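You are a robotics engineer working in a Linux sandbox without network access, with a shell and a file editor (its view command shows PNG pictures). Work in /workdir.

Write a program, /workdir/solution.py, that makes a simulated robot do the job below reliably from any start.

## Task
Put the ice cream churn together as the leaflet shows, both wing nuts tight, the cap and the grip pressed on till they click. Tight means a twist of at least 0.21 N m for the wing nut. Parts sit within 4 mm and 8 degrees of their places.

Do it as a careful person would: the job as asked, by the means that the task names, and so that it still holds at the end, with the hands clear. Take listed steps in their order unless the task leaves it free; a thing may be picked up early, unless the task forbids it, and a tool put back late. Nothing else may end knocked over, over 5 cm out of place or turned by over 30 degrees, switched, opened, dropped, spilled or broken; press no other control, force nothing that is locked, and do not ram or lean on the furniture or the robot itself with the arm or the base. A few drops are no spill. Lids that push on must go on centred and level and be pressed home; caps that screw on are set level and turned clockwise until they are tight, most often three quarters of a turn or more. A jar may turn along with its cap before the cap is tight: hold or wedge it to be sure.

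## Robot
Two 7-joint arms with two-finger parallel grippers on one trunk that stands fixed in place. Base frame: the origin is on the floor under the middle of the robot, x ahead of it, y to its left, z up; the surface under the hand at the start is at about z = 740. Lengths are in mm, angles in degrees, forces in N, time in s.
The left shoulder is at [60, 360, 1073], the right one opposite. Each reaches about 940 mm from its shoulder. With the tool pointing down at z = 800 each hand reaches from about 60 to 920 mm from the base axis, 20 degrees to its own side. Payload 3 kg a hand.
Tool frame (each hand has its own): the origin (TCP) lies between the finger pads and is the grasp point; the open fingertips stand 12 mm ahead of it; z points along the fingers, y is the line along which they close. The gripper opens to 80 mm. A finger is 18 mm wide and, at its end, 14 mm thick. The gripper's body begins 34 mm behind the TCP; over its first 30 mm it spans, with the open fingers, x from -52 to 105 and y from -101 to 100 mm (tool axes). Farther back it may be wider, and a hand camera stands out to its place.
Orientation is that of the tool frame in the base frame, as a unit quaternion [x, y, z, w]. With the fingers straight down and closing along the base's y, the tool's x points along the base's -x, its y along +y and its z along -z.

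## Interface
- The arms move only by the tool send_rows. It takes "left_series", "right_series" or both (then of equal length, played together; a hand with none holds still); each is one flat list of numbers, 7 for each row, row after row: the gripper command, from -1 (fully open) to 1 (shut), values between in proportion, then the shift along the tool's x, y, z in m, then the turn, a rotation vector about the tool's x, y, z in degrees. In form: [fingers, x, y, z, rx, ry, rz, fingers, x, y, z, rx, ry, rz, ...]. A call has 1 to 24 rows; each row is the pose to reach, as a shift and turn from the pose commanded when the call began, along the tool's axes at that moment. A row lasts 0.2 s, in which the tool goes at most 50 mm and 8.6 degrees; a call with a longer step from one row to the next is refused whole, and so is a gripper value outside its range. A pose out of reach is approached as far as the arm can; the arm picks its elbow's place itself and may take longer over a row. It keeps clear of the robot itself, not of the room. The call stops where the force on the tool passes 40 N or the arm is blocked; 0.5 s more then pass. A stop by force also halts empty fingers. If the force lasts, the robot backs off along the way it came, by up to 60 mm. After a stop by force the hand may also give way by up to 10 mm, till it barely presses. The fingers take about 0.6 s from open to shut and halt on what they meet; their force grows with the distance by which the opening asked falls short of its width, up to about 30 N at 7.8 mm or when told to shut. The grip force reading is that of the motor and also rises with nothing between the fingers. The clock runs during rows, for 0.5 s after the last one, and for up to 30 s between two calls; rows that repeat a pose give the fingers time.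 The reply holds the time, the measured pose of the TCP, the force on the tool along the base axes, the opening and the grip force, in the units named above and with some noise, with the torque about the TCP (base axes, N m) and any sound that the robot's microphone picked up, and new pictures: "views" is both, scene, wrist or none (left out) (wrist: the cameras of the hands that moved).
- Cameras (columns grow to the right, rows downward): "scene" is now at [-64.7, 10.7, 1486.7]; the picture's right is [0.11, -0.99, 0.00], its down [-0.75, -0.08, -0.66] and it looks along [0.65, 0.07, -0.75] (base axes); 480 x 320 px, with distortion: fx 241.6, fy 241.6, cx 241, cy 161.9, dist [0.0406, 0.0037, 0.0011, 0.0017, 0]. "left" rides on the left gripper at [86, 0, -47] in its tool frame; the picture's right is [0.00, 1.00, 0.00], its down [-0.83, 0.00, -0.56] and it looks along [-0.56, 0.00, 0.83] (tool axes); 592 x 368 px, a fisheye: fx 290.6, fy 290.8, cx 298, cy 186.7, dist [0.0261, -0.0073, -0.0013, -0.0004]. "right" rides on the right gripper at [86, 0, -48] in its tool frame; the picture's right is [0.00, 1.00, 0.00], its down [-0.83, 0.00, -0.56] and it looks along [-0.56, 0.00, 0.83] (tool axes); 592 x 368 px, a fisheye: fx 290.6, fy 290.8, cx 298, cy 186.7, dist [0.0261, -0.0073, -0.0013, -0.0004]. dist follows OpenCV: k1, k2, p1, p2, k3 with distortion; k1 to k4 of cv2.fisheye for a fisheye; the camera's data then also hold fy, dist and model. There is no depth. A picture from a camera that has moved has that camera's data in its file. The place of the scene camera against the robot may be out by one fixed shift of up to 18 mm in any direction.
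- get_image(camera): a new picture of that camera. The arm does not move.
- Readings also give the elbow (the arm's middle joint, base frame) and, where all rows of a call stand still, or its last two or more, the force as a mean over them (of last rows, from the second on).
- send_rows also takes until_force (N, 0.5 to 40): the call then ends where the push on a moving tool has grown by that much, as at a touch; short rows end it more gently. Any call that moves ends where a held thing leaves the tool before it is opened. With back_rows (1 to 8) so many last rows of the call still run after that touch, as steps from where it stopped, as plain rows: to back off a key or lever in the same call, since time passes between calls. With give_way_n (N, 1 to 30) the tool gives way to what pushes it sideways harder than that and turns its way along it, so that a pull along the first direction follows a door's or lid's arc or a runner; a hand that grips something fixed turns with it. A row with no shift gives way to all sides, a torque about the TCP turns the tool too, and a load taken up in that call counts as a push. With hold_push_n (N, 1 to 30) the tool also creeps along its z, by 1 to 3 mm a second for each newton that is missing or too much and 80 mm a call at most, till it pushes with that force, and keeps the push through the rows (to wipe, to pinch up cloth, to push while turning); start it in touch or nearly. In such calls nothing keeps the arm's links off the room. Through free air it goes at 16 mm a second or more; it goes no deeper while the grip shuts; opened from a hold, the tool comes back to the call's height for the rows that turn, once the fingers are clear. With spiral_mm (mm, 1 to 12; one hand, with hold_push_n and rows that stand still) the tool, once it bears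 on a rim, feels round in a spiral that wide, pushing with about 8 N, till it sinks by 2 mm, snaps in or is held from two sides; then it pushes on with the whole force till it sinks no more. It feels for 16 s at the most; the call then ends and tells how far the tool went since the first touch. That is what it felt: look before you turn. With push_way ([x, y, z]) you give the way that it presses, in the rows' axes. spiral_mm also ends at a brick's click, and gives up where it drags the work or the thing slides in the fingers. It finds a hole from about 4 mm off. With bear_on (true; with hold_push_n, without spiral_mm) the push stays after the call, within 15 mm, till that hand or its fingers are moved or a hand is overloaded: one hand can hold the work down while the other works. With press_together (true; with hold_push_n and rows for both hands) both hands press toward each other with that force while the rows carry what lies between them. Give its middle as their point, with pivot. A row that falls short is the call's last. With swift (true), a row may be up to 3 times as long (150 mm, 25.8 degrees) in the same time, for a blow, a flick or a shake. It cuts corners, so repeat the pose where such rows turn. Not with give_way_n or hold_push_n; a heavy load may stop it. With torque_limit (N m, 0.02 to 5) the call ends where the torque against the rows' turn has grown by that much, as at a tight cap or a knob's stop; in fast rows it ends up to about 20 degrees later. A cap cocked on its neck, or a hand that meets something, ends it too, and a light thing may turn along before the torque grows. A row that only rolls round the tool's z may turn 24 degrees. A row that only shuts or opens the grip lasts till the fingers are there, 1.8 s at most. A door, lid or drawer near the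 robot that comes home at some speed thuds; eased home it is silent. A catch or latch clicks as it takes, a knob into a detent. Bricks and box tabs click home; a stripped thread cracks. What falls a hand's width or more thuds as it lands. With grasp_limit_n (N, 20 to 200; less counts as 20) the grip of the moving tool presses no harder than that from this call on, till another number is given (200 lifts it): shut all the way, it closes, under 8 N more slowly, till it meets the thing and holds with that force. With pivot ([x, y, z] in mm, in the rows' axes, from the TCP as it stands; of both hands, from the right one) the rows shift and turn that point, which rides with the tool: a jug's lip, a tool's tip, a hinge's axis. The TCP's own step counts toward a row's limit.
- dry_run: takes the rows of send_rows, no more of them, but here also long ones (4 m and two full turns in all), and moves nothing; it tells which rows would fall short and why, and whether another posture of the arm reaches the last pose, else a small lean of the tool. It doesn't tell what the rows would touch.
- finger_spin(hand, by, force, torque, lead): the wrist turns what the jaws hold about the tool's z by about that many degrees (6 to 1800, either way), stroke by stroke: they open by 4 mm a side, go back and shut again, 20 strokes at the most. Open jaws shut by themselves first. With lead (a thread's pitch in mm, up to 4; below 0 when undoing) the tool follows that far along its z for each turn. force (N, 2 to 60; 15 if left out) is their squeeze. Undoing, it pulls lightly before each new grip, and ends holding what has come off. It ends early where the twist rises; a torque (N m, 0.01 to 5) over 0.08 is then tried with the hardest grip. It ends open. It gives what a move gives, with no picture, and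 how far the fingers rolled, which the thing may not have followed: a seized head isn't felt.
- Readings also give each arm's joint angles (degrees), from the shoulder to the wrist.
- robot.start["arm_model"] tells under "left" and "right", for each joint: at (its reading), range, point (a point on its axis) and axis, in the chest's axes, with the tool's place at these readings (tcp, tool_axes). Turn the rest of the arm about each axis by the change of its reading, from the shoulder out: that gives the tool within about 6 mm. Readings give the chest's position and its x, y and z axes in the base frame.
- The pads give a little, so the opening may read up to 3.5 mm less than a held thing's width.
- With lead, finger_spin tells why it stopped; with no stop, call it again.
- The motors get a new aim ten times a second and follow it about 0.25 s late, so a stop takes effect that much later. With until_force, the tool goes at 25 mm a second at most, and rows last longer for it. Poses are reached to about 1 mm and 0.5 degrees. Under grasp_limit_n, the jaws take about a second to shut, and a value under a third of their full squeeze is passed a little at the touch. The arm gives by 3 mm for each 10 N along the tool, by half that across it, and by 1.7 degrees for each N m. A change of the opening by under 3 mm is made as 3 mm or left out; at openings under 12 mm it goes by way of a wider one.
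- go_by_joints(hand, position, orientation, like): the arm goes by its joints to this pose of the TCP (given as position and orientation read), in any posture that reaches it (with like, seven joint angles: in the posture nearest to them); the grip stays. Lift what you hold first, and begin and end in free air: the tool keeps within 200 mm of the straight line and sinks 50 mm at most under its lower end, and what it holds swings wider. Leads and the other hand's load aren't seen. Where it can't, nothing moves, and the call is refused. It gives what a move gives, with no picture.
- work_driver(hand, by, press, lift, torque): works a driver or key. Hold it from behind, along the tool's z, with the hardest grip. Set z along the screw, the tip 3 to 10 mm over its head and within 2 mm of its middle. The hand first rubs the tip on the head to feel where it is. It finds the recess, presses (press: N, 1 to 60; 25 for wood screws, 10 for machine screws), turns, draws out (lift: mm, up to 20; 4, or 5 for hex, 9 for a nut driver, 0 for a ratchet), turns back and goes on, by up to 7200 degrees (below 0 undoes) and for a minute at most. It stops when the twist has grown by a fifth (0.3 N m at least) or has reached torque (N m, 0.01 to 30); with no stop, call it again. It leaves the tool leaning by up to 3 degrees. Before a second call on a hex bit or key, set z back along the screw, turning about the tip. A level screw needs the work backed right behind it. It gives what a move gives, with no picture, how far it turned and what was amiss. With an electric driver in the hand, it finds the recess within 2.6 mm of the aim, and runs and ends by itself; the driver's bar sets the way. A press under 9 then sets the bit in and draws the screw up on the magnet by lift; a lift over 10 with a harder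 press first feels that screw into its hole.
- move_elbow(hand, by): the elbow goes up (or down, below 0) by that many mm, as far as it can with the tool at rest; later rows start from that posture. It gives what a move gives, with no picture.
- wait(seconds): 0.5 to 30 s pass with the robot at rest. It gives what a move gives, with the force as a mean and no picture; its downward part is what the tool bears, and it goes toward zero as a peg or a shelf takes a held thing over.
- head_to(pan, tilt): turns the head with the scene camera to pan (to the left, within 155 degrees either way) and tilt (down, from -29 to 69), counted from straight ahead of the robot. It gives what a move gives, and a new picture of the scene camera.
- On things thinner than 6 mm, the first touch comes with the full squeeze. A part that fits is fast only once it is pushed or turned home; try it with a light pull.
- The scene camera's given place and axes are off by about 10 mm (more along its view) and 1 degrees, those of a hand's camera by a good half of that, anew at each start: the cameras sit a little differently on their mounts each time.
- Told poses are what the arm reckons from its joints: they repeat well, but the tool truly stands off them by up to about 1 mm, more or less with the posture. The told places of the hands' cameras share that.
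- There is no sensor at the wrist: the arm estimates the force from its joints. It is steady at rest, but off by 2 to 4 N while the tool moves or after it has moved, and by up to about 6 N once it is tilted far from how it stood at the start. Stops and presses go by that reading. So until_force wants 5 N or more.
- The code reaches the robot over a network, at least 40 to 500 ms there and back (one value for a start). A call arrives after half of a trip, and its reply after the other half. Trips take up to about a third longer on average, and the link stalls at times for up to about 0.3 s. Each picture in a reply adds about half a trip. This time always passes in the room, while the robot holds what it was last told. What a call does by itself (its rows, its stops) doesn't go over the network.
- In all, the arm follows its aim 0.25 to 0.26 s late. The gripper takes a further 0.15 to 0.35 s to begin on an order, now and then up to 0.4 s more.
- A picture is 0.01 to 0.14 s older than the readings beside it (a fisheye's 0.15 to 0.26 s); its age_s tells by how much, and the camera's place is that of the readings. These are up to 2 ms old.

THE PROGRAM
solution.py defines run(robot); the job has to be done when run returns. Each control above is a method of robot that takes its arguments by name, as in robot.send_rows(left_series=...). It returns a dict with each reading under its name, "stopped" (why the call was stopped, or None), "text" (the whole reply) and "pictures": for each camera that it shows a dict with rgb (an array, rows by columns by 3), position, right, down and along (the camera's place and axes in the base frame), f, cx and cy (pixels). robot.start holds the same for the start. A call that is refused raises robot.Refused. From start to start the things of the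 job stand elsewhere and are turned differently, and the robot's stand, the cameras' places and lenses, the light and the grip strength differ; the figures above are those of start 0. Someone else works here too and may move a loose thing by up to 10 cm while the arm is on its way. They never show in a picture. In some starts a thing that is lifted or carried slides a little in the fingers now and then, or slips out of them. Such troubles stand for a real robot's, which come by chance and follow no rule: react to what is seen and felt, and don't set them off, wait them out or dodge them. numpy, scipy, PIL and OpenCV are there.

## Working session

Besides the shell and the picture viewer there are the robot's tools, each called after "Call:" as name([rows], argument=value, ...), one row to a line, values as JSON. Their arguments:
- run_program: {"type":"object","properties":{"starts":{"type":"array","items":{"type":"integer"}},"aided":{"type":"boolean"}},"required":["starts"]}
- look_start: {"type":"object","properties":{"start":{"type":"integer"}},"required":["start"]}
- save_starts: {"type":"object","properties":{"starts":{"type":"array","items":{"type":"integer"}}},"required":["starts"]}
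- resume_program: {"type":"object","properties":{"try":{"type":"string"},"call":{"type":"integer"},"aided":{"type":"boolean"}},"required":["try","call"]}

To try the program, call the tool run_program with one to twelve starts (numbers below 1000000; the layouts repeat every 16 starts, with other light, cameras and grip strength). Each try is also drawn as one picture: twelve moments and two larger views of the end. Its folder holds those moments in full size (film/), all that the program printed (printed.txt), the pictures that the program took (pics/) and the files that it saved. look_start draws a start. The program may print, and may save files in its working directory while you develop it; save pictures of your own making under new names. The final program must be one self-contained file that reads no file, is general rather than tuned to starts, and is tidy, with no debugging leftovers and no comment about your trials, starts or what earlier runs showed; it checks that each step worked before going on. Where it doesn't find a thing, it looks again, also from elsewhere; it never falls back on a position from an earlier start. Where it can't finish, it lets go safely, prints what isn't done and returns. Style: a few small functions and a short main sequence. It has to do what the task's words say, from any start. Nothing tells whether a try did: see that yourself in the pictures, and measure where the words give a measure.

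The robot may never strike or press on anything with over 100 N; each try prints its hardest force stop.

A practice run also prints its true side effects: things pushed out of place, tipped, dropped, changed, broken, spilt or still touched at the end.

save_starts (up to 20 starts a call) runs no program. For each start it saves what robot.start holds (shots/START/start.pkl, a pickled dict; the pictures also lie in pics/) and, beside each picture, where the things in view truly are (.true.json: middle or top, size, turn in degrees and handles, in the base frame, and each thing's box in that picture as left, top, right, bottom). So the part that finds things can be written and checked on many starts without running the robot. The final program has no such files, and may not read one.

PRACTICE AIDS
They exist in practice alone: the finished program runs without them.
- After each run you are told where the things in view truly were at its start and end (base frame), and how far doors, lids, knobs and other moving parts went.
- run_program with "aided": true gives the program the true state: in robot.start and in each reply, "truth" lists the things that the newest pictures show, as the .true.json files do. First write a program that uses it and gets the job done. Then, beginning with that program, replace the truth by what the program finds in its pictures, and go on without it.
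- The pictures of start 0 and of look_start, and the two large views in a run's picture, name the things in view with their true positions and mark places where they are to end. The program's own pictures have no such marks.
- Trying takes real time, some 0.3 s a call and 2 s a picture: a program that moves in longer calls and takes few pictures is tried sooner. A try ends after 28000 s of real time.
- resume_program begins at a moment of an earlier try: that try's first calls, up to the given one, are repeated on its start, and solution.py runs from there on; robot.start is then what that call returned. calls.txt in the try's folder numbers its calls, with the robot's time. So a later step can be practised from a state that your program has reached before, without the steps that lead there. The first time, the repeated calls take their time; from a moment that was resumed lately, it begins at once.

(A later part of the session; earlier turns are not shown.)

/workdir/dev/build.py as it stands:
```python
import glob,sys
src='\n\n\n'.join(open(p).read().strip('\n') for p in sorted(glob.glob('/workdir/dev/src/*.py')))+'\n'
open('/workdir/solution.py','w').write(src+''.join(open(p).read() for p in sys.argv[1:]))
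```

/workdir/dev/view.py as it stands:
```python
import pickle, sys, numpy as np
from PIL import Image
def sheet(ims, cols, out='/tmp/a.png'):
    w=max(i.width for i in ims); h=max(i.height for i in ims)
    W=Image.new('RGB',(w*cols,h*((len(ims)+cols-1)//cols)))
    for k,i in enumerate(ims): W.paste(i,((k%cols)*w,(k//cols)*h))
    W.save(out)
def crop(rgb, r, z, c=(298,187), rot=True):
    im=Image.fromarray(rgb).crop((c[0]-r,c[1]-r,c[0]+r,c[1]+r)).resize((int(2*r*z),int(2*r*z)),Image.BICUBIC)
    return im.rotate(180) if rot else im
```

Call:
run_program(starts=[0,2,3,4,5,6])

```text
start 0: the program ran to its end; ended at 1139 s after 383 calls; force stops 0; side effects: none; picture: runs/056_start0/film.png
truly, at the start (base frame, mm): churn tub middle [581.0, 138.0, 822.0], turned -175.0 degrees; cream can middle [766.0, 237.0, 792.0], turned 77.0 degrees; churn dasher middle [804.0, 447.0, 824.0], turned 100.0 degrees; can lid middle [521.0, 292.0, 752.0], turned -179.0 degrees; churn yoke middle [448.0, -64.0, 746.0], turned 175.0 degrees; bearing bush middle [465.0, 409.0, 750.0], turned -143.0 degrees; churn crank middle [624.0, -41.0, 759.0], turned 174.0 degrees; wing nut middle [777.0, 139.0, 746.0], turned -74.0 degrees; wing nut middle [475.0, -147.0, 746.0], turned 52.0 degrees; shaft cap middle [664.0, -198.0, 748.0], turned 162.0 degrees; crank grip middle [757.0, -4.0, 752.0], turned -120.0 degrees
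truly, at the end (base frame, mm): churn tub middle [581.0, 138.0, 822.0], turned -175.0 degrees; cream can middle [766.0, 237.0, 792.0], turned 77.0 degrees; churn dasher middle [559.0, 485.0, 775.0], turned 58.0 degrees; can lid middle [573.0, -174.0, 752.0], turned 3.0 degrees; churn yoke middle [448.0, -64.0, 746.0], turned 175.0 degrees; bearing bush middle [609.0, 477.0, 753.0], turned 117.0 degrees; churn crank middle [624.0, -41.0, 759.0], turned 174.0 degrees; wing nut middle [777.0, 139.0, 746.0], turned -74.0 degrees; wing nut middle [475.0, -147.0, 746.0], turned 52.0 degrees; shaft cap middle [747.0, -250.0, 748.0], turned -110.0 degrees; crank grip middle [757.0, -4.0, 752.0], turned -120.0 degrees

start 2: the program ran to its end; ended at 931 s after 334 calls; force stops 0; side effects: none; picture: runs/056_start2/film.png
truly, at the start (base frame, mm): churn tub middle [521.0, 21.0, 822.0], turned -177.0 degrees; cream can middle [735.0, 110.0, 792.0], turned 38.0 degrees; churn dasher middle [760.0, 243.0, 824.0], turned -149.0 degrees; can lid middle [558.0, 226.0, 752.0], turned 131.0 degrees; churn yoke middle [650.0, -248.0, 746.0], turned -85.0 degrees; bearing bush middle [730.0, 350.0, 750.0], turned 133.0 degrees; churn crank middle [772.0, -141.0, 759.0], turned -21.0 degrees; wing nut middle [470.0, -187.0, 746.0], turned -46.0 degrees; wing nut middle [731.0, -209.0, 746.0], turned -126.0 degrees; shaft cap middle [763.0, -29.0, 748.0], turned -14.0 degrees; crank grip middle [579.0, -239.0, 752.0], turned 157.0 degrees; leaflet middle [946.0, 35.0, 873.0], turned -91.0 degrees
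truly, at the end (base frame, mm): churn tub middle [521.0, 21.0, 822.0], turned -177.0 degrees; cream can middle [735.0, 110.0, 792.0], turned 38.0 degrees; churn dasher middle [521.0, 476.0, 775.0], turned -90.0 degrees; can lid middle [558.0, 226.0, 752.0], turned 131.0 degrees; churn yoke middle [650.0, -248.0, 746.0], turned -85.0 degrees; bearing bush middle [694.0, 307.0, 753.0], turned -178.0 degrees; churn crank middle [767.0, 404.0, 759.0], turned 178.0 degrees; wing nut middle [470.0, -187.0, 746.0], turned -46.0 degrees; wing nut middle [731.0, -209.0, 746.0], turned -126.0 degrees; shaft cap middle [791.0, -463.0, 750.0], turned 179.0 degrees; crank grip middle [579.0, -239.0, 752.0], turned 157.0 degrees

start 3: the program ran to its end; ended at 722 s after 284 calls; force stops 0; side effects: none; picture: runs/056_start3/film.png
truly, at the start (base frame, mm): churn tub middle [715.0, 212.0, 822.0], turned -85.0 degrees; cream can middle [914.0, 255.0, 792.0], turned 168.0 degrees; churn dasher middle [795.0, 524.0, 824.0], turned -131.0 degrees; can lid middle [597.0, 453.0, 752.0], turned -2.0 degrees; churn yoke middle [571.0, -283.0, 746.0], turned -103.0 degrees; bearing bush middle [807.0, 385.0, 750.0], turned 95.0 degrees; churn crank middle [602.0, -90.0, 759.0], turned -58.0 degrees; wing nut middle [871.0, 73.0, 746.0], turned -127.0 degrees; wing nut middle [591.0, 96.0, 746.0], turned 73.0 degrees; shaft cap middle [877.0, -294.0, 748.0], turned 47.0 degrees; crank grip middle [705.0, -204.0, 752.0], turned 143.0 degrees
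truly, at the end (base frame, mm): churn tub middle [715.0, 212.0, 822.0], turned -85.0 degrees; cream can middle [914.0, 255.0, 792.0], turned 168.0 degrees; churn dasher middle [805.0, 427.0, 775.0], turned 31.0 degrees; can lid middle [597.0, 453.0, 752.0], turned -2.0 degrees; churn yoke middle [571.0, -283.0, 746.0], turned -103.0 degrees; bearing bush middle [673.0, -27.0, 750.0], turned 12.0 degrees; churn crank middle [456.0, -26.0, 759.0], turned 120.0 degrees; wing nut middle [871.0, 73.0, 746.0], turned -127.0 degrees; wing nut middle [591.0, 96.0, 746.0], turned 73.0 degrees; shaft cap middle [621.0, -98.0, 748.0], turned -99.0 degrees; crank grip middle [705.0, -204.0, 752.0], turned 143.0 degrees

start 4: the program ran to its end; ended at 838 s after 319 calls; force stops 0; side effects: none; picture: runs/056_start4/film.png
truly, at the start (base frame, mm): churn tub middle [560.0, 18.0, 822.0], turned -115.0 degrees; cream can middle [923.0, 301.0, 792.0], turned 103.0 degrees; churn dasher middle [805.0, 345.0, 824.0], turned 84.0 degrees; can lid middle [587.0, 355.0, 752.0], turned -158.0 degrees; churn yoke middle [554.0, -264.0, 746.0], turned 88.0 degrees; bearing bush middle [708.0, 205.0, 750.0], turned 32.0 degrees; churn crank middle [746.0, 110.0, 759.0], turned 113.0 degrees; wing nut middle [771.0, -367.0, 746.0], turned -66.0 degrees; wing nut middle [609.0, -365.0, 746.0], turned -89.0 degrees; shaft cap middle [672.0, -223.0, 748.0], turned -47.0 degrees; crank grip middle [849.0, -73.0, 752.0], turned -108.0 degrees
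truly, at the end (base frame, mm): churn tub middle [560.0, 18.0, 822.0], turned -115.0 degrees; cream can middle [923.0, 301.0, 792.0], turned 103.0 degrees; churn dasher middle [474.0, 283.0, 775.0], turned 90.0 degrees; can lid middle [645.0, 475.0, 752.0], turned -78.0 degrees; churn yoke middle [554.0, -264.0, 746.0], turned 88.0 degrees; bearing bush middle [774.0, 354.0, 755.0], turned -179.0 degrees; churn crank middle [746.0, 110.0, 759.0], turned 113.0 degrees; wing nut middle [771.0, -367.0, 746.0], turned -66.0 degrees; wing nut middle [609.0, -365.0, 746.0], turned -89.0 degrees; shaft cap middle [721.0, -197.0, 748.0], turned -13.0 degrees; crank grip middle [849.0, -73.0, 752.0], turned -108.0 degrees

start 5: the program ran to its end; ended at 1166 s after 472 calls; force stops 0; side effects: none; picture: runs/056_start5/film.png
truly, at the start (base frame, mm): churn tub middle [560.0, 68.0, 822.0], turned -88.0 degrees; cream can middle [748.0, 197.0, 792.0], turned -3.0 degrees; churn dasher middle [867.0, 331.0, 824.0], turned -150.0 degrees; can lid middle [490.0, 276.0, 752.0], turned 122.0 degrees; churn yoke middle [788.0, -437.0, 746.0], turned -12.0 degrees; bearing bush middle [787.0, -29.0, 750.0], turned 160.0 degrees; churn crank middle [761.0, -174.0, 759.0], turned 87.0 degrees; wing nut middle [704.0, 86.0, 746.0], turned 6.0 degrees; wing nut middle [544.0, -86.0, 746.0], turned 0.0 degrees; shaft cap middle [825.0, -256.0, 748.0], turned 11.0 degrees; crank grip middle [720.0, -274.0, 752.0], turned 37.0 degrees
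truly, at the end (base frame, mm): churn tub middle [560.0, 68.0, 822.0], turned -88.0 degrees; cream can middle [748.0, 197.0, 792.0], turned -3.0 degrees; churn dasher middle [744.0, 476.0, 824.0], turned 180.0 degrees; can lid middle [838.0, -320.0, 752.0], turned -177.0 degrees; churn yoke middle [788.0, -437.0, 746.0], turned -12.0 degrees; bearing bush middle [719.0, -2.0, 755.0], turned 28.0 degrees; churn crank middle [719.0, -149.0, 759.0], turned -123.0 degrees; wing nut middle [704.0, 86.0, 746.0], turned 6.0 degrees; wing nut middle [544.0, -86.0, 746.0], turned 0.0 degrees; shaft cap middle [576.0, -219.0, 748.0], turned 36.0 degrees; crank grip middle [720.0, -274.0, 752.0], turned 37.0 degrees

start 6: the program ran to its end; ended at 1289 s after 370 calls; force stops 0; side effects: none; picture: runs/056_start6/film.png
truly, at the start (base frame, mm): churn tub middle [624.0, -81.0, 822.0], turned -90.0 degrees; cream can middle [609.0, 250.0, 792.0], turned -107.0 degrees; churn dasher middle [840.0, 272.0, 824.0], turned -176.0 degrees; can lid middle [574.0, 378.0, 752.0], turned 38.0 degrees; churn yoke middle [426.0, -297.0, 746.0], turned -131.0 degrees; bearing bush middle [531.0, 140.0, 750.0], turned -84.0 degrees; churn crank middle [621.0, -242.0, 759.0], turned -152.0 degrees; wing nut middle [432.0, 98.0, 746.0], turned 45.0 degrees; wing nut middle [698.0, -266.0, 746.0], turned 63.0 degrees; shaft cap middle [503.0, 3.0, 748.0], turned 18.0 degrees; crank grip middle [733.0, -395.0, 752.0], turned 5.0 degrees
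truly, at the end (base frame, mm): churn tub middle [624.0, -81.0, 822.0], turned -90.0 degrees; cream can middle [609.0, 250.0, 792.0], turned -107.0 degrees; churn dasher middle [821.0, 275.0, 766.0], turned 5.0 degrees; can lid middle [765.0, 308.0, 752.0], turned -163.0 degrees; churn yoke middle [426.0, -297.0, 746.0], turned -131.0 degrees; bearing bush middle [674.0, 421.0, 753.0], turned -19.0 degrees; churn crank middle [769.0, 477.0, 759.0], turned -65.0 degrees; wing nut middle [432.0, 98.0, 746.0], turned 45.0 degrees; wing nut middle [698.0, -266.0, 746.0], turned 63.0 degrees; shaft cap middle [503.0, 3.0, 748.0], turned 18.0 degrees; crank grip middle [733.0, -395.0, 752.0], turned 5.0 degrees
```

```bash
cd /workdir/runs; for d in 056_*; do echo == $d; awk '/TUMBLED/{f=1} f&&/TUMBLED|RECOVERED|plan |FAILED|PRESS|False w/{print} /RECOVERED/{f=0}' $d/log.txt | sed 's/goal<[-0-9. ]*y[-0-9.]* //; s/#[0-9]* //' | cut -c1-130; done
```

```text
== 056_start0
179 v25 TUMBLED lid <735.4 -404.9 764.1 y-0.2 l180.0> [-0. -0. -1.]
179 v25 plan lid <735.4 -404.9 764.1 y-0.2 l180.0> (Tr(right yp[120.  40.] w72 l75.0>) c417 False)
233 v29 plan lid <574.6 -171.8 780.0 y30.0 l75.0> (Tr(right yp[90. 30.] w26 l0.0>) c131 False)
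239 v30 take lid -> False w 39.30
239 v30 plan lid <570.6 -186.2 739.7 y30.0 l0.0> (Tr(left yp[-39.   0.] w26 l0.0>) c3 True)
268 v34 RECOVERED lid <569.7 -187.7 754.7 y29.5 l0.1>
338 v44 TUMBLED bush <604.0 458.9 748.6 y177.9 l63.0> [-0.   0.9  0.5]
338 v44 plan bush <604.0 458.9 748.6 y177.9 l63.0> (Tr(left yp[-0.  8.] w32 l0.0>) c115 False)
355 v45 take bush -> False w 45.00
355 v45 plan bush <849.0 281.0 748.9 y-39.8 l63.0> (None False)
355 v45 NOT RECOVERED bush the bush could not be taken
414 v54 TUMBLED dasher <492.0 534.3 765.9 y57.3 l90.0> [0.7 0.7 0. ]
414 v54 plan dasher <492.0 534.3 765.9 y57.3 l90.0> (Tr(left yp[-60.  52.] w12 l0.0>) c203 False)
450 v59 take dasher -> False w 79.60
450 v59 plan dasher <491.1 533.3 765.9 y57.9 l90.0> (Tr(left yp[-60.  75.] w12 l0.0>) c209 False)
485 v64 take dasher -> False w 79.80
485 v64 plan dasher <491.7 533.7 766.3 y57.5 l90.0> (Tr(left yp[-60.  90.] w12 l0.0>) c263 False)
523 v69 take dasher -> False w 79.80
523 v69 plan dasher <491.1 532.8 766.3 y57.8 l90.0> (Tr(left yp[-60.  58.] w12 l2.1>) c264 False)
564 v74 take dasher -> False w 79.60
564 v74 plan dasher <491.3 533.0 767.0 y56.6 l90.0> (Tr(left yp[-60.  68.] w12 l1.6>) c264 False)
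587 v77 take dasher -> False w 25.20
587 v77 plan dasher <491.0 528.5 767.1 y56.0 l90.0> (Tr(left yp[-60.  79.] w12 l0.8>) c321 False)
638 v82 take dasher -> False w 80.10
638 v82 plan dasher <491.4 534.0 765.3 y58.1 l90.0> (Tr(left yp[-60.  52.] w12 l0.0>) c353 False)
701 v87 take dasher -> False w 79.80
701 v87 plan dasher <488.3 528.3 765.9 y57.6 l90.0> (Tr(left yp[-60.  75.] w12 l0.0>) c360 False)
763 v92 take dasher -> False w 79.80
763 v92 plan dasher <492.3 535.0 765.7 y57.0 l90.0> (Tr(left yp[-60.  90.] w12 l0.0>) c414 False)
815 v97 take dasher -> False w 79.80
815 v97 plan dasher <491.2 533.7 766.4 y57.6 l90.0> (Tr(left yp[-60.  58.] w12 l2.1>) c414 False)
869 v102 take dasher -> False w 79.60
869 v102 plan dasher <491.3 533.4 766.4 y56.7 l90.0> (Tr(left yp[-60.  68.] w12 l1.6>) c414 False)
896 v103 take dasher -> False w 25.50
896 v103 plan dasher <552.9 487.3 766.0 y-122.6 l90.0> (Tr(left yp[-30. -50.] w12 l2.3>) c263 False)
1010 v118 find FAILED the dasher was not found
1010 v118 find_again FAILED the dasher was not found
1010 v118 approach FAILED the dasher was not found
1010 v118 take FAILED the dasher was not found
1010 v118 NOT RECOVERED dasher the dasher was not found
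1073 v127 TUMBLED cap <736.2 -266.7 756.1 y49.6 l135.0> [ 0.   0.7 -0.7]
1073 v127 plan cap <736.2 -266.7 756.1 y49.6 l135.0> (Tr(right yp[90. -0.] w20 l135.0>) c216 False)
1099 v128 take cap -> False w 33.30
1099 v128 plan cap <740.9 -271.8 739.9 y50.7 l0.0> (Tr(right yp[66.  0.] w20 l0.0>) c12 True)
1116 v132 RECOVERED cap <742.6 -267.9 755.0 y51.2 l5.2>
== 056_start2
134 v22 TUMBLED dasher <438.6 481.9 766.3 y90.2 l90.0> [ 0.7  0.7 -0. ]
134 v22 plan dasher <438.6 481.9 766.3 y90.2 l90.0> (Tr(left yp[-60.  60.] w12 l0.0>) c206 False)
170 v27 take dasher -> False w 79.80
170 v27 plan dasher <438.1 473.7 765.5 y91.7 l90.0> (Tr(left yp[-60.  80.] w12 l0.0>) c221 False)
183 v28 take dasher -> False w 25.10
183 v28 plan dasher <508.7 475.1 739.9 y-179.7 l0.0> (Tr(left yp[-87.   0.] w8 l0.0>) c32 True)
209 v33 take dasher -> False w 80.00
209 v33 plan dasher <438.3 473.7 766.1 y91.2 l90.0> (Tr(left yp[-30. -52.] w12 l0.0>) c236 False)
331 v48 find FAILED the dasher was not found
331 v48 find_again FAILED the dasher was not found
331 v48 approach FAILED the dasher was not found
331 v48 take FAILED the dasher was not found
331 v48 NOT RECOVERED dasher the dasher was not found
398 v57 TUMBLED cap <785.1 -484.9 755.4 y66.5 l135.0> [-0.   0.7 -0.7]
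398 v57 plan cap <785.1 -484.9 755.4 y66.5 l135.0> (Tr(right yp[90.  0.] w20 l135.0>) c194 False)
421 v58 take cap -> False w 32.70
421 v58 plan cap <789.4 -487.0 756.2 y67.4 l180.0> (Tr(right yp[90. 30.] w20 l105.0>) c311 False)
482 v63 plan cap <791.7 -467.3 753.0 y44.0 l105.0> (None False)
482 v63 NOT RECOVERED cap the cap could not be taken
559 v72 TUMBLED bush <738.7 295.5 755.4 y178.8 l90.0> [ 0.  1. -0.]
559 v72 plan bush <738.7 295.5 755.4 y178.8 l90.0> (Tr(left yp[ 90. -50.] w32 l10.0>) c163 False)
596 v77 take bush -> False w 79.80
596 v77 plan bush <494.8 479.7 755.9 y87.9 l90.0> (Tr(left yp[-90.  25.] w32 l10.0>) c149 False)
608 v78 take bush -> False w 44.60
608 v78 plan bush <514.9 498.6 749.1 y86.3 l63.0> (Tr(left yp[ 90. -53.] w32 l20.2>) c223 False)
616 v79 take bush -> False w 44.60
616 v79 plan bush <506.0 451.3 748.9 y86.3 l63.0> (Tr(left yp[-90.  33.] w32 l2.9>) c105 False)
622 v80 take bush -> False w 44.60
622 v80 plan bush <447.1 457.2 748.7 y86.2 l63.0> (Tr(left yp[ 90. -58.] w32 l20.1>) c238 False)
629 v81 take bush -> False w 44.60
629 v81 plan bush <473.3 457.0 748.8 y86.3 l63.0> (Tr(left yp[-90.  33.] w32 l1.4>) c104 False)
635 v82 take bush -> False w 44.60
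635 v82 plan bush <459.6 456.7 756.1 y89.1 l90.0> (Tr(left yp[-90.  25.] w32 l10.0>) c149 False)
641 v83 take bush -> False w 44.60
641 v83 plan bush <480.7 456.8 748.8 y86.6 l63.0> (Tr(left yp[ 90. -53.] w32 l20.2>) c232 False)
650 v84 take bush -> False w 44.60
650 v84 plan bush <472.2 455.8 749.1 y86.6 l63.0> (Tr(left yp[-30. -23.] w32 l10.4>) c138 False)
663 v85 take bush -> False w 44.60
663 v85 plan bush <454.2 502.4 748.4 y145.6 l63.0> (Tr(left yp[-90.  25.] w32 l1.4>) c115 False)
678 v86 take bush -> False w 44.60
678 v86 plan bush <493.8 491.4 755.8 y-89.2 l90.0> (Tr(left yp[-90. -20.] w32 l90.0>) c258 False)
706 v87 take bush -> False w 44.60
706 v87 plan bush <504.6 496.9 748.9 y-154.7 l63.0> (Tr(left yp[-90.  33.] w32 l1.0>) c103 False)
712 v88 take bush -> False w 44.60
712 v88 plan bush <447.5 451.1 748.7 y-159.5 l63.0> (Tr(left yp[ 90. -58.] w32 l20.1>) c388 False)
745 v89 take bush -> False w 44.60
745 v89 plan bush <482.0 459.3 756.0 y178.5 l90.0> (Tr(left yp[-90.  25.] w32 l10.0>) c159 False)
754 v90 take bush -> False w 44.60
754 v90 NOT RECOVERED bush the bush could not be taken
817 v99 TUMBLED crank <729.8 267.1 752.6 y-13.7 l90.0> [-0.1  1.   0. ]
817 v99 plan crank <729.8 267.1 752.6 y-13.7 l90.0> (Tr(left yp[60.  0.] w26 l90.0>) c277 False)
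861 v103 plan crank <758.8 288.9 753.1 y150.0 l90.0> (Tr(left yp[-90. -50.] w8 l10.0>) c227 False)
895 v107 plan crank <794.6 401.0 740.0 y176.1 l0.0> (Tr(left yp[3. 0.] w26 l0.0>) c15 True)
911 v111 RECOVERED crank <794.3 405.4 754.9 y178.0 l0.2>
== 056_start3
146 v21 TUMBLED crank <458.0 -71.7 739.9 y89.0 l0.0> [-0. -0.  1.]
146 v21 plan crank <458.0 -71.7 739.9 y89.0 l0.0> (Tr(left yp[ 95. -15.] w26 l0.0>) c79 True)
172 v25 RECOVERED crank <458.1 -71.9 754.8 y89.8 l0.4>
252 v35 TUMBLED bush <574.2 -13.2 749.3 y-1.8 l63.0> [-0.   0.9  0.5]
252 v35 plan bush <574.2 -13.2 749.3 y-1.8 l63.0> (Tr(left yp[-150.   25.] w32 l0.0>) c114 False)
295 v40 plan bush <576.0 -28.0 740.0 y-60.1 l0.0> (Tr(left yp[-25.   0.] w32 l0.0>) c22 True)
313 v44 RECOVERED bush <575.1 -28.0 754.5 y-60.0 l0.1>
398 v54 TUMBLED dasher <854.8 347.4 765.9 y-150.3 l90.0> [0.7 0.7 0. ]
398 v54 plan dasher <854.8 347.4 765.9 y-150.3 l90.0> (Tr(left yp[-60.  25.] w12 l0.0>) c217 False)
420 v55 take dasher -> False w 24.90
420 v55 plan dasher <826.0 383.7 739.7 y-149.8 l0.0> (Tr(left yp[ 5. -0.] w8 l0.0>) c10 True)
548 v70 find FAILED the dasher was not found
548 v70 find_again FAILED the dasher was not found
548 v70 approach FAILED the dasher was not found
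548 v70 take FAILED the dasher was not found
548 v70 NOT RECOVERED dasher the dasher was not found
626 v79 TUMBLED cap <621.2 -98.9 750.5 y61.0 l90.0> [-0.  1.  0.]
626 v79 plan cap <621.2 -98.9 750.5 y61.0 l90.0> (Tr(right yp[150.  25.] w20 l20.0>) c226 False)
665 v84 plan cap <626.4 -100.5 740.0 y-120.0 l0.0> (Tr(left yp[-25.   0.] w20 l0.0>) c1 True)
697 v88 RECOVERED cap <629.1 -101.3 754.8 y-120.4 l0.2>
== 056_start4
248 v36 TUMBLED lid <635.1 509.0 764.7 y-2.8 l180.0> [ 0. -0. -1.]
248 v36 plan lid <635.1 509.0 764.7 y-2.8 l180.0> (Tr(left yp[-90.  40.] w72 l75.0>) c420 False)
307 v40 plan lid <602.2 378.5 780.0 y-4.0 l75.0> (Tr(left yp[-90.  20.] w26 l10.0>) c148 False)
318 v41 take lid -> False w 38.90
318 v41 plan lid <608.7 389.6 739.8 y-15.0 l0.0> (Tr(left yp[-55. -10.] w26 l0.0>) c44 True)
335 v45 RECOVERED lid <609.3 389.5 755.1 y-15.4 l0.1>
399 v55 TUMBLED dasher <389.9 296.4 766.0 y87.8 l90.0> [ 0.7  0.7 -0. ]
399 v55 plan dasher <389.9 296.4 766.0 y87.8 l90.0> (Tr(left yp[-60.  70.] w12 l0.0>) c203 False)
435 v60 take dasher -> False w 79.90
435 v60 plan dasher <390.9 285.7 766.9 y88.9 l90.0> (Tr(left yp[-60.  35.] w12 l0.0>) c204 False)
472 v65 take dasher -> False w 79.60
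472 v65 plan dasher <901.7 -215.8 766.5 y178.2 l90.0> (None False)
472 v65 NOT RECOVERED dasher the dasher could not be taken
545 v74 TUMBLED cap <708.8 -11.0 749.9 y126.8 l90.0> [ 0.  1. -0.]
545 v74 plan cap <708.8 -11.0 749.9 y126.8 l90.0> (Tr(right yp[ 60. -10.] w20 l90.0>) c266 False)
565 v75 take cap -> False w 33.10
565 v75 plan cap <711.5 1.0 749.5 y32.4 l90.0> (Tr(right yp[120.  25.] w20 l20.0>) c242 False)
612 v80 plan cap <721.8 -197.7 740.0 y-150.0 l0.0> (Tr(right yp[65.  0.] w20 l0.0>) c14 True)
627 v84 RECOVERED cap <721.9 -193.3 754.5 y-149.7 l0.1>
705 v94 TUMBLED bush <774.8 343.8 755.9 y-179.9 l90.0> [ 0.  1. -0.]
705 v94 plan bush <774.8 343.8 755.9 y-179.9 l90.0> (Tr(left yp[ 90. -50.] w32 l10.0>) c162 False)
719 v95 take bush -> False w 44.60
719 v95 plan bush <390.3 268.5 740.1 y-1.0 l0.0> (Tr(right yp[65. -0.] w32 l0.0>) c5 True)
736 v96 take bush -> False w 45.00
736 v96 plan bush <476.6 327.1 756.2 y51.1 l90.0> (Tr(left yp[-90.  25.] w32 l10.0>) c178 False)
751 v97 take bush -> False w 44.60
751 v97 plan bush <466.0 307.4 748.9 y-82.5 l63.0> (Tr(right yp[ 30. -38.] w32 l10.0>) c115 False)
770 v98 take bush -> False w 45.00
770 v98 plan bush <415.8 300.8 755.8 y179.7 l90.0> (Tr(left yp[-90.  25.] w32 l10.0>) c168 False)
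787 v99 take bush -> False w 44.60
787 v99 plan bush <456.9 318.7 748.9 y-156.2 l63.0> (Tr(left yp[-90.  25.] w32 l0.0>) c115 False)
799 v100 take bush -> False w 44.60
799 v100 plan bush <400.8 305.5 749.0 y-172.0 l63.0> (Tr(right yp[120.   8.] w32 l1.7>) c119 False)
834 v100 approach FAILED the right hand did not arrive (None)
834 v100 take FAILED the right hand did not arrive (None)
834 v100 NOT RECOVERED bush the right hand did not arrive (None)
== 056_start5
169 v26 TUMBLED crank <578.6 -152.3 738.8 y5.3 l0.0> [-0. -0.  1.]
169 v26 plan crank <578.6 -152.3 738.8 y5.3 l0.0> (Tr(right yp[62. -0.] w26 l0.0>) c87 True)
193 v30 RECOVERED crank <580.3 -151.9 754.7 y-3.5 l5.1>
286 v40 TUMBLED cap <575.5 -216.0 749.1 y32.6 l90.0> [-0.  1.  0.]
286 v40 plan cap <575.5 -216.0 749.1 y32.6 l90.0> (Tr(right yp[150.  25.] w20 l20.0>) c211 False)
328 v45 plan cap <554.4 -244.5 740.0 y-120.0 l0.0> (Tr(left yp[-43.   0.] w20 l0.0>) c23 True)
348 v46 take cap -> False w 33.30
348 v46 plan cap <561.6 -249.8 739.7 y-120.0 l0.0> (Tr(left yp[-43.  -0.] w20 l0.0>) c39 True)
366 v50 RECOVERED cap <561.5 -250.3 754.6 y-119.8 l0.3>
446 v60 TUMBLED lid <408.4 40.7 763.9 y-0.9 l180.0> [ 0. -0. -1.]
446 v60 plan lid <408.4 40.7 763.9 y-0.9 l180.0> (Tr(right yp[90. 40.] w72 l75.0>) c414 False)
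517 v64 plan lid <619.3 -341.0 780.0 y14.5 l75.0> (Tr(right yp[60. 20.] w26 l10.0>) c140 False)
527 v65 take lid -> False w 38.90
527 v65 plan lid <620.7 -329.2 740.1 y45.0 l0.0> (Tr(right yp[62.  0.] w26 l0.0>) c41 True)
546 v69 RECOVERED lid <620.1 -328.2 754.8 y45.1 l0.2>
646 v79 TUMBLED bush <716.7 6.4 753.5 y27.6 l90.0> [-0.  1. -0.]
646 v79 plan bush <716.7 6.4 753.5 y27.6 l90.0> (Tr(right yp[-60. -50.] w32 l10.0>) c192 False)
691 v84 take bush -> False w 79.70
1157 v149 NOT RECOVERED bush the bush could not be taken
== 056_start6
199 v27 TUMBLED dasher <791.6 201.1 766.1 y177.7 l90.0> [0.7 0.7 0. ]
199 v27 plan dasher <791.6 201.1 766.1 y177.7 l90.0> (Tr(left yp[-90. -52.] w12 l0.0>) c212 False)
215 v28 take dasher -> False w 25.20
215 v28 plan dasher <768.2 78.3 766.5 y-177.4 l90.0> (Tr(left yp[ 90. -80.] w12 l10.0>) c228 False)
339 v43 find FAILED the dasher was not found
339 v43 find_again FAILED the dasher was not found
339 v43 approach FAILED the dasher was not found
339 v43 take FAILED the dasher was not found
339 v43 NOT RECOVERED dasher the dasher was not found
419 v51 TUMBLED crank <742.6 245.5 760.4 y67.6 l161.0> [ 0.3 -0.  -0.9]
419 v51 plan crank <742.6 245.5 760.4 y67.6 l161.0> (Tr(left yp[-120.  -75.] w8 l66.0>) c400 False)
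474 v54 take crank -> False w 21.30
474 v54 plan crank <741.0 246.1 760.8 y66.7 l161.0> (Tr(left yp[-120.   45.] w8 l86.0>) c374 False)
548 v58 plan crank <411.8 2.7 752.8 y60.0 l86.0> (Tr(left yp[-90.  31.] w26 l0.0>) c144 False)
557 v59 take crank -> False w 39.00
557 v59 plan crank <388.5 15.9 752.2 y149.5 l90.0> (Tr(left yp[-90.  35.] w8 l10.0>) c215 False)
596 v63 plan crank <818.6 359.7 740.0 y-176.1 l0.0> (Tr(left yp[-90.   0.] w26 l0.0>) c23 True)
601 v64 take crank -> False w 39.20
601 v64 plan crank <815.7 379.1 752.4 y-168.1 l90.0> (Tr(left yp[-60. -50.] w8 l10.0>) c229 False)
640 v68 plan crank <792.6 486.7 740.0 y-153.9 l0.0> (Tr(left yp[-90.   0.] w26 l0.0>) c22 True)
661 v72 RECOVERED crank <789.7 487.3 754.5 y-154.6 l0.5>
743 v82 TUMBLED lid <688.6 367.3 763.7 y2.2 l180.0> [-0. -0. -1.]
743 v82 plan lid <688.6 367.3 763.7 y2.2 l180.0> (Tr(left yp[-90. -67.] w72 l75.0>) c451 False)
806 v86 plan lid <766.9 308.9 780.0 y0.0 l75.0> (Tr(left yp[-150.   30.] w26 l0.0>) c140 False)
828 v87 take lid -> False w 39.70
828 v87 plan lid <769.0 306.6 740.2 y0.0 l0.0> (Tr(left yp[-60.   0.] w26 l0.0>) c3 True)
847 v91 RECOVERED lid <769.0 305.6 754.9 y0.1 l0.2>
930 v101 TUMBLED bush <673.7 410.4 748.9 y-179.8 l63.0> [0.  0.9 0.5]
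930 v101 plan bush <673.7 410.4 748.9 y-179.8 l63.0> (Tr(left yp[ -0. -33.] w32 l10.0>) c123 False)
952 v102 take bush -> False w 44.50
952 v102 plan bush <776.1 255.1 748.9 y97.6 l63.0> (Tr(left yp[ -0. -43.] w32 l10.0>) c193 False)
965 v103 take bush -> False w 44.50
965 v103 plan bush <823.1 267.5 748.7 y97.6 l63.0> (Tr(left yp[ -0. -53.] w32 l10.1>) c204 False)
981 v104 take bush -> False w 44.50
981 v104 plan bush <824.8 198.8 748.9 y97.6 l63.0> (Tr(left yp[-90.  10.] w33 l63.0>) c337 False)
1022 v106 take bush -> False w 44.50
1022 v106 plan bush <824.0 199.7 748.9 y96.2 l63.0> (Tr(left yp[ 0. 10.] w33 l63.0>) c374 False)
1056 v107 take bush -> False w 44.50
1056 v107 plan bush <808.7 243.4 756.1 y2.6 l90.0> (Tr(left yp[30.  0.] w32 l90.0>) c210 False)
1083 v108 take bush -> False w 44.50
1083 v108 plan bush <849.2 226.5 748.7 y-5.2 l63.0> (Tr(left yp[-150.   15.] w33 l63.0>) c316 False)
1116 v109 take bush -> False w 44.50
1116 v109 plan bush <840.0 263.3 748.6 y-4.3 l63.0> (Tr(left yp[  0. -43.] w32 l10.2>) c152 False)
1131 v110 take bush -> False w 44.50
1131 v110 plan bush <844.7 271.5 749.1 y74.9 l63.0> (Tr(left yp[  0. -53.] w32 l20.1>) c241 False)
1146 v111 take bush -> False w 44.50
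1146 v111 plan bush <824.8 259.4 748.8 y73.0 l63.0> (Tr(left yp[-150.   33.] w32 l20.0>) c295 False)
1179 v112 take bush -> False w 44.50
1179 v112 plan bush <797.8 235.5 748.8 y71.2 l63.0> (Tr(left yp[  0. -53.] w32 l10.0>) c204 False)
1194 v113 take bush -> False w 44.50
1194 v113 plan bush <805.6 211.9 756.3 y4.5 l90.0> (Tr(left yp[ -0. -50.] w32 l10.0>) c188 False)
1206 v114 take bush -> False w 44.50
1206 v114 plan bush <821.9 180.8 748.9 y-87.4 l63.0> (Tr(left yp[-120.   15.] w33 l63.0>) c350 False)
1236 v115 take bush -> False w 44.50
1236 v115 plan bush <822.4 208.8 748.8 y-78.0 l63.0> (Tr(left yp[ -0. -15.] w33 l63.0>) c385 False)
1272 v116 take bush -> False w 44.50
1272 v116 NOT RECOVERED bush the bush could not be taken
```

```bash
cd /workdir/dev; python3 sv.py 370 4 '056_0/dasher<:55' 55 'dasher<:60' 60 '056_2/dasher<:23' 23 '056_3/dasher<:55' 55 '056_0/bush<:45' 45 '056_2/bush<:73' 73 '056_4/bush<:95' 95 '056_6/bush<:102' 102
```

```text
(no output)
```

View /tmp/a.png

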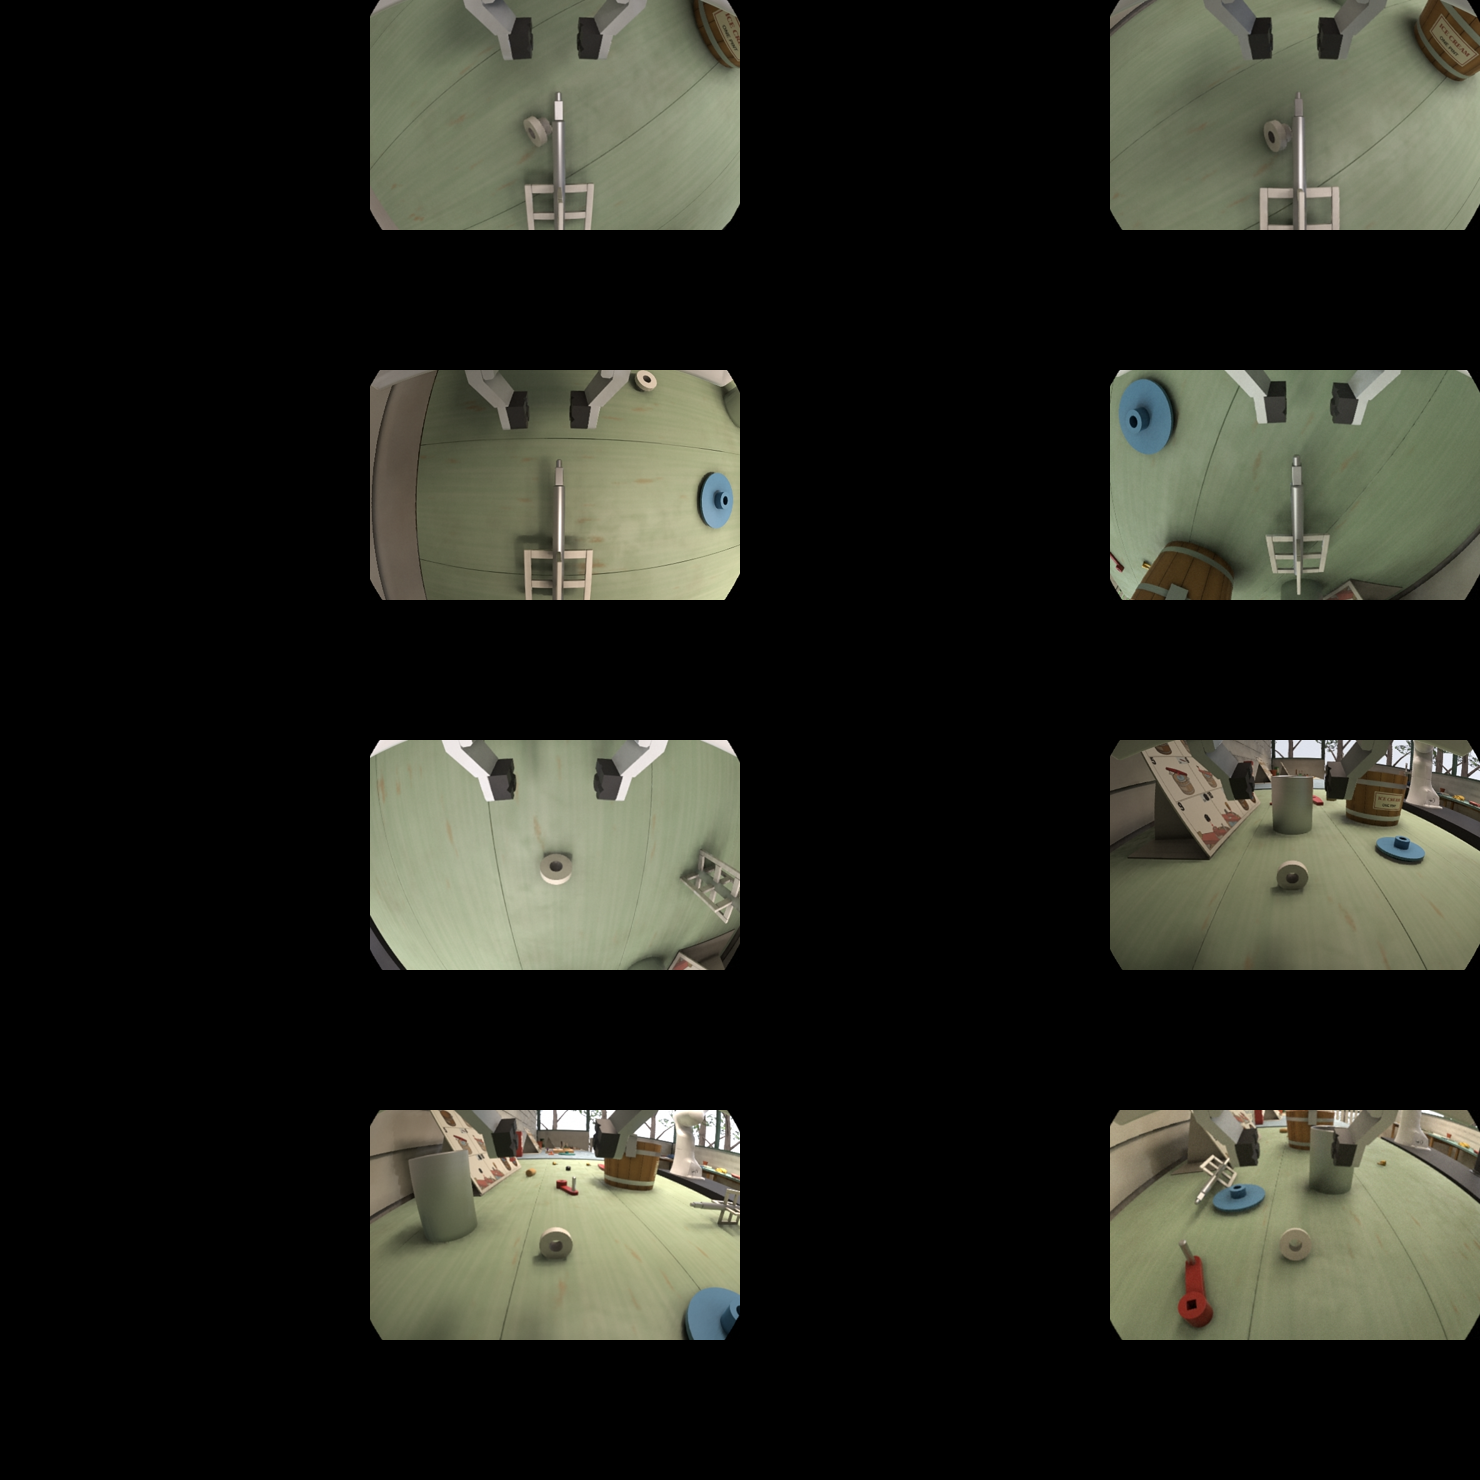

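```bash
cd /workdir/dev && ls && wc -l src/* && cat mk.sh && cat dv.py | head -80
```

```text
build.py
dv.py
e1.py
e10.py
e11.py
e12.py
e13.py
e14.py
e15.py
e16.py
e17.py
e18.py
e19.py
e2.py
e20.py
e21.py
e22.py
e23.py
e24.py
e25.py
e3.py
e4.py
e5.py
e6.py
e7.py
e8.py
e9.py
e_base.py
e_p.py
e_tr.py
e_x.py
e_x2.py
ed.py
lib0.py
lint.py
lying70.npy
m_parts.py
m_tub.py
mk.sh
mounts.pkl
par.sh
rep.py
src
src_v1
src_v2
src_v3
src_v4
src_v5
sv.py
t1.py
t_b.py
t_bright.py
t_cal.py
t_cal2.py
t_can.py
t_can2.py
t_crank.py
t_d.py
t_d2.py
t_d3.py
t_find.py
t_host.py
t_hue.py
t_ik.py
t_l1.py
t_label.py
t_lc.py
t_lc2.py
t_lc3.py
t_lying.py
t_map.py
t_mc.py
t_miss.py
t_nut.py
t_ov.py
t_par.py
t_plan.py
t_rank.py
t_ref.py
t_ring.py
t_slide.py
t_top.py
t_tum.py
t_x.py
tidy1.py
view.py
vis0.py
z_log.py
z_tr.py
  128 src/a_geometry.py
  166 src/b_arm.py
  203 src/c_shapes.py
  232 src/d_vision.py
  108 src/e_find.py
  223 src/f_bench.py
  202 src/g_plan.py
   81 src/h_look.py
  147 src/i_handle.py
  158 src/j_job.py
  162 src/k_fasten.py
   72 src/k_room.py
  149 src/l_main.py
 2031 total
#!/bin/bash
cd /workdir/dev; python3 build.py z_log.py z_tr.py "$@"; cd /tmp; python3 -c "import sys; sys.path.insert(0,'/workdir'); import solution"
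import pickle, time, glob, sys, os, json
from PIL import Image
from view import sheet
for f in sorted(glob.glob('/workdir/dev/src/[a-y]_*.py')): exec(compile(open(f).read(), f, 'exec'))
np.set_printoptions(precision=2, suppress=True, linewidth=200)
class FH:
    def __init__(s, side): s.side = side; s.mount = np.zeros(6); s.load = None; s.table_tint = None
def mkview(d, H):
    h = H[d['side']]; h.pose = d['pose']; h.width = d['width']; h.load = None
    v = View(d['pic'], h)
    if h.table_tint is None:
        t = v.tint()[0][v.open_mask() > 0]; h.table_tint = complex(np.median(t.real), np.median(t.imag))
    return v
def hands(): return {'left': FH('left'), 'right': FH('right')}
NAMES = {'churn tub': 'tub', 'cream can': 'can', 'churn dasher': 'dasher', 'can lid': 'lid', 'churn yoke': 'yoke', 'bearing bush': 'bush', 'churn crank': 'crank', 'wing nut': 'nut', 'shaft cap': 'cap', 'crank grip': 'grip'}
def shape_of(n): return globals()[n.upper()]
def true_pose(t):
    n = NAMES[t['name']]; S = shape_of(n)
    R = pose(yaw=t['yaw']) @ (turn([0, -t['tilt'], 0]) if n == 'grip' else turn([t['tilt'], 0, 0]))
    return pose(*(np.array(t['centre']) - R[:3, :3] @ S.middle + (0.5 * UP if n in ('can', 'cap', 'grip') else 0))) @ R
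def truth_of(s):
    tr = {}
    for f in glob.glob(f'/workdir/shots/{s}/pics/*.true.json'):
        j = json.load(open(f))
        for t in (j if isinstance(j, list) else j['things']):
            if t['name'] in NAMES: tr[(t['name'], tuple(t['centre']))] = t
    return list(tr.values())
def overlay(v, items, z=400, pad=10, others=(), box=None):
    uv = np.concatenate([v.edges(S, T, others)[1] for S, T in items] + [np.zeros((0, 2))])
    if box is None:
        if not len(uv): return Image.new('RGB', (z, z))
        lo = np.maximum(uv.min(0) - pad, 0).astype(int); hi = np.minimum(uv.max(0) + pad, [592, 368]).astype(int)
    else: lo, hi = np.array(box[:2]), np.array(box[2:])
    im = v.rgb[lo[1]:hi[1], lo[0]:hi[0]]; k = z / max(im.shape[:2])
    im = cv2.resize(im, None, fx=k, fy=k, interpolation=cv2.INTER_CUBIC)
    for p in (uv - lo + 0.5) * k - 0.5: cv2.circle(im, (int(p[0] * 16), int(p[1] * 16)), 16, (255, 0, 255), -1, cv2.LINE_AA, 4)
    return Image.fromarray(im).rotate(180)
def load8(s, run='008', mounts=True):
    o = pickle.load(open(f'/workdir/runs/{run}_start{s}/over.pkl', 'rb')); H = hands()
    over = [mkview(d, H) for d in o['over']]; cal = [mkview(d, H) for d in o['cal']]
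    if mounts:
        for k, m in pickle.load(open('/workdir/dev/mounts.pkl', 'rb'))[s].items(): H[k].mount = m
    return o, H, over, cal
def close13():
    c = pickle.load(open('/workdir/runs/004_start13/close.pkl', 'rb')); st = pickle.load(open('/workdir/shots/13/start.pkl', 'rb'))
    H = hands(); H['right'].mount = np.array([-0.72, -1.13, -5.48, 0.02, -0.18, -0.31])
    if os.path.exists('/workdir/dev/m13.npy'): H['left'].mount = np.load('/workdir/dev/m13.npy')
    def told(p):
        T = np.eye(4); T[:3, :3] = np.array([p['right'], p['down'], p['along']]).T; T[:3, 3] = p['position']; return T
    cam = {}
    for s in H:
        T = np.eye(4); T[:3, :3] = Rotation.from_quat(st[s + '_orientation']).as_matrix(); T[:3, 3] = st[s + '_position']
        cam[s] = inverse(T) @ told(st['pictures'][s]); mkview(dict(side=s, pic=st['pictures'][s], pose=T, width=80), H)
    V = {}
    for k, ps in c.items():
        side = 'left' if k in ('dasher', 'dasher_b', 'lid', 'bush', 'nut') else 'right'
        V[k] = [mkview(dict(side=side, pic=p, pose=told(p) @ inverse(cam[side]), width=80), H) for p in ps]
    V['dasher'] += V.pop('dasher_b'); V['bush'] = V['bush'][:1]
    P = {}
    for t in truth_of(13):
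        if NAMES[t['name']] != 'nut' or t['centre'][0] > 700: P[NAMES[t['name']]] = true_pose(t)
    return H, V, P
class FakeRobot:
    def __init__(s, start): s.start = pickle.load(open(f'/workdir/shots/{start}/start.pkl', 'rb'))
def true_bench(s):
    b = Bench(FakeRobot(s)); nuts = list(b.nuts)
    tr = truth_of(s)
    if s < 12:
        o, H, over, cal = load8(s); tr = o['truth']
    for t in tr:
        n = NAMES.get(t['name'])
        if n is None: continue
        p = nuts.pop(0) if n == 'nut' else getattr(b, n); p.pose = true_pose(t)
        if n == 'grip': p.pose = p.pose @ pose(yaw=90 if (p.pose @ pose(yaw=90))[2, 1] > 0 else -90)
    if s < 12: b.map_table(over + cal)
    return b
class LP: pass
def load_run(run, numbers=None):
    """the views that a dev run saved, with the last calibration"""
    fs = sorted(glob.glob(f'/workdir/runs/{run}/v*.pkl')); H = hands(); V = {}
```

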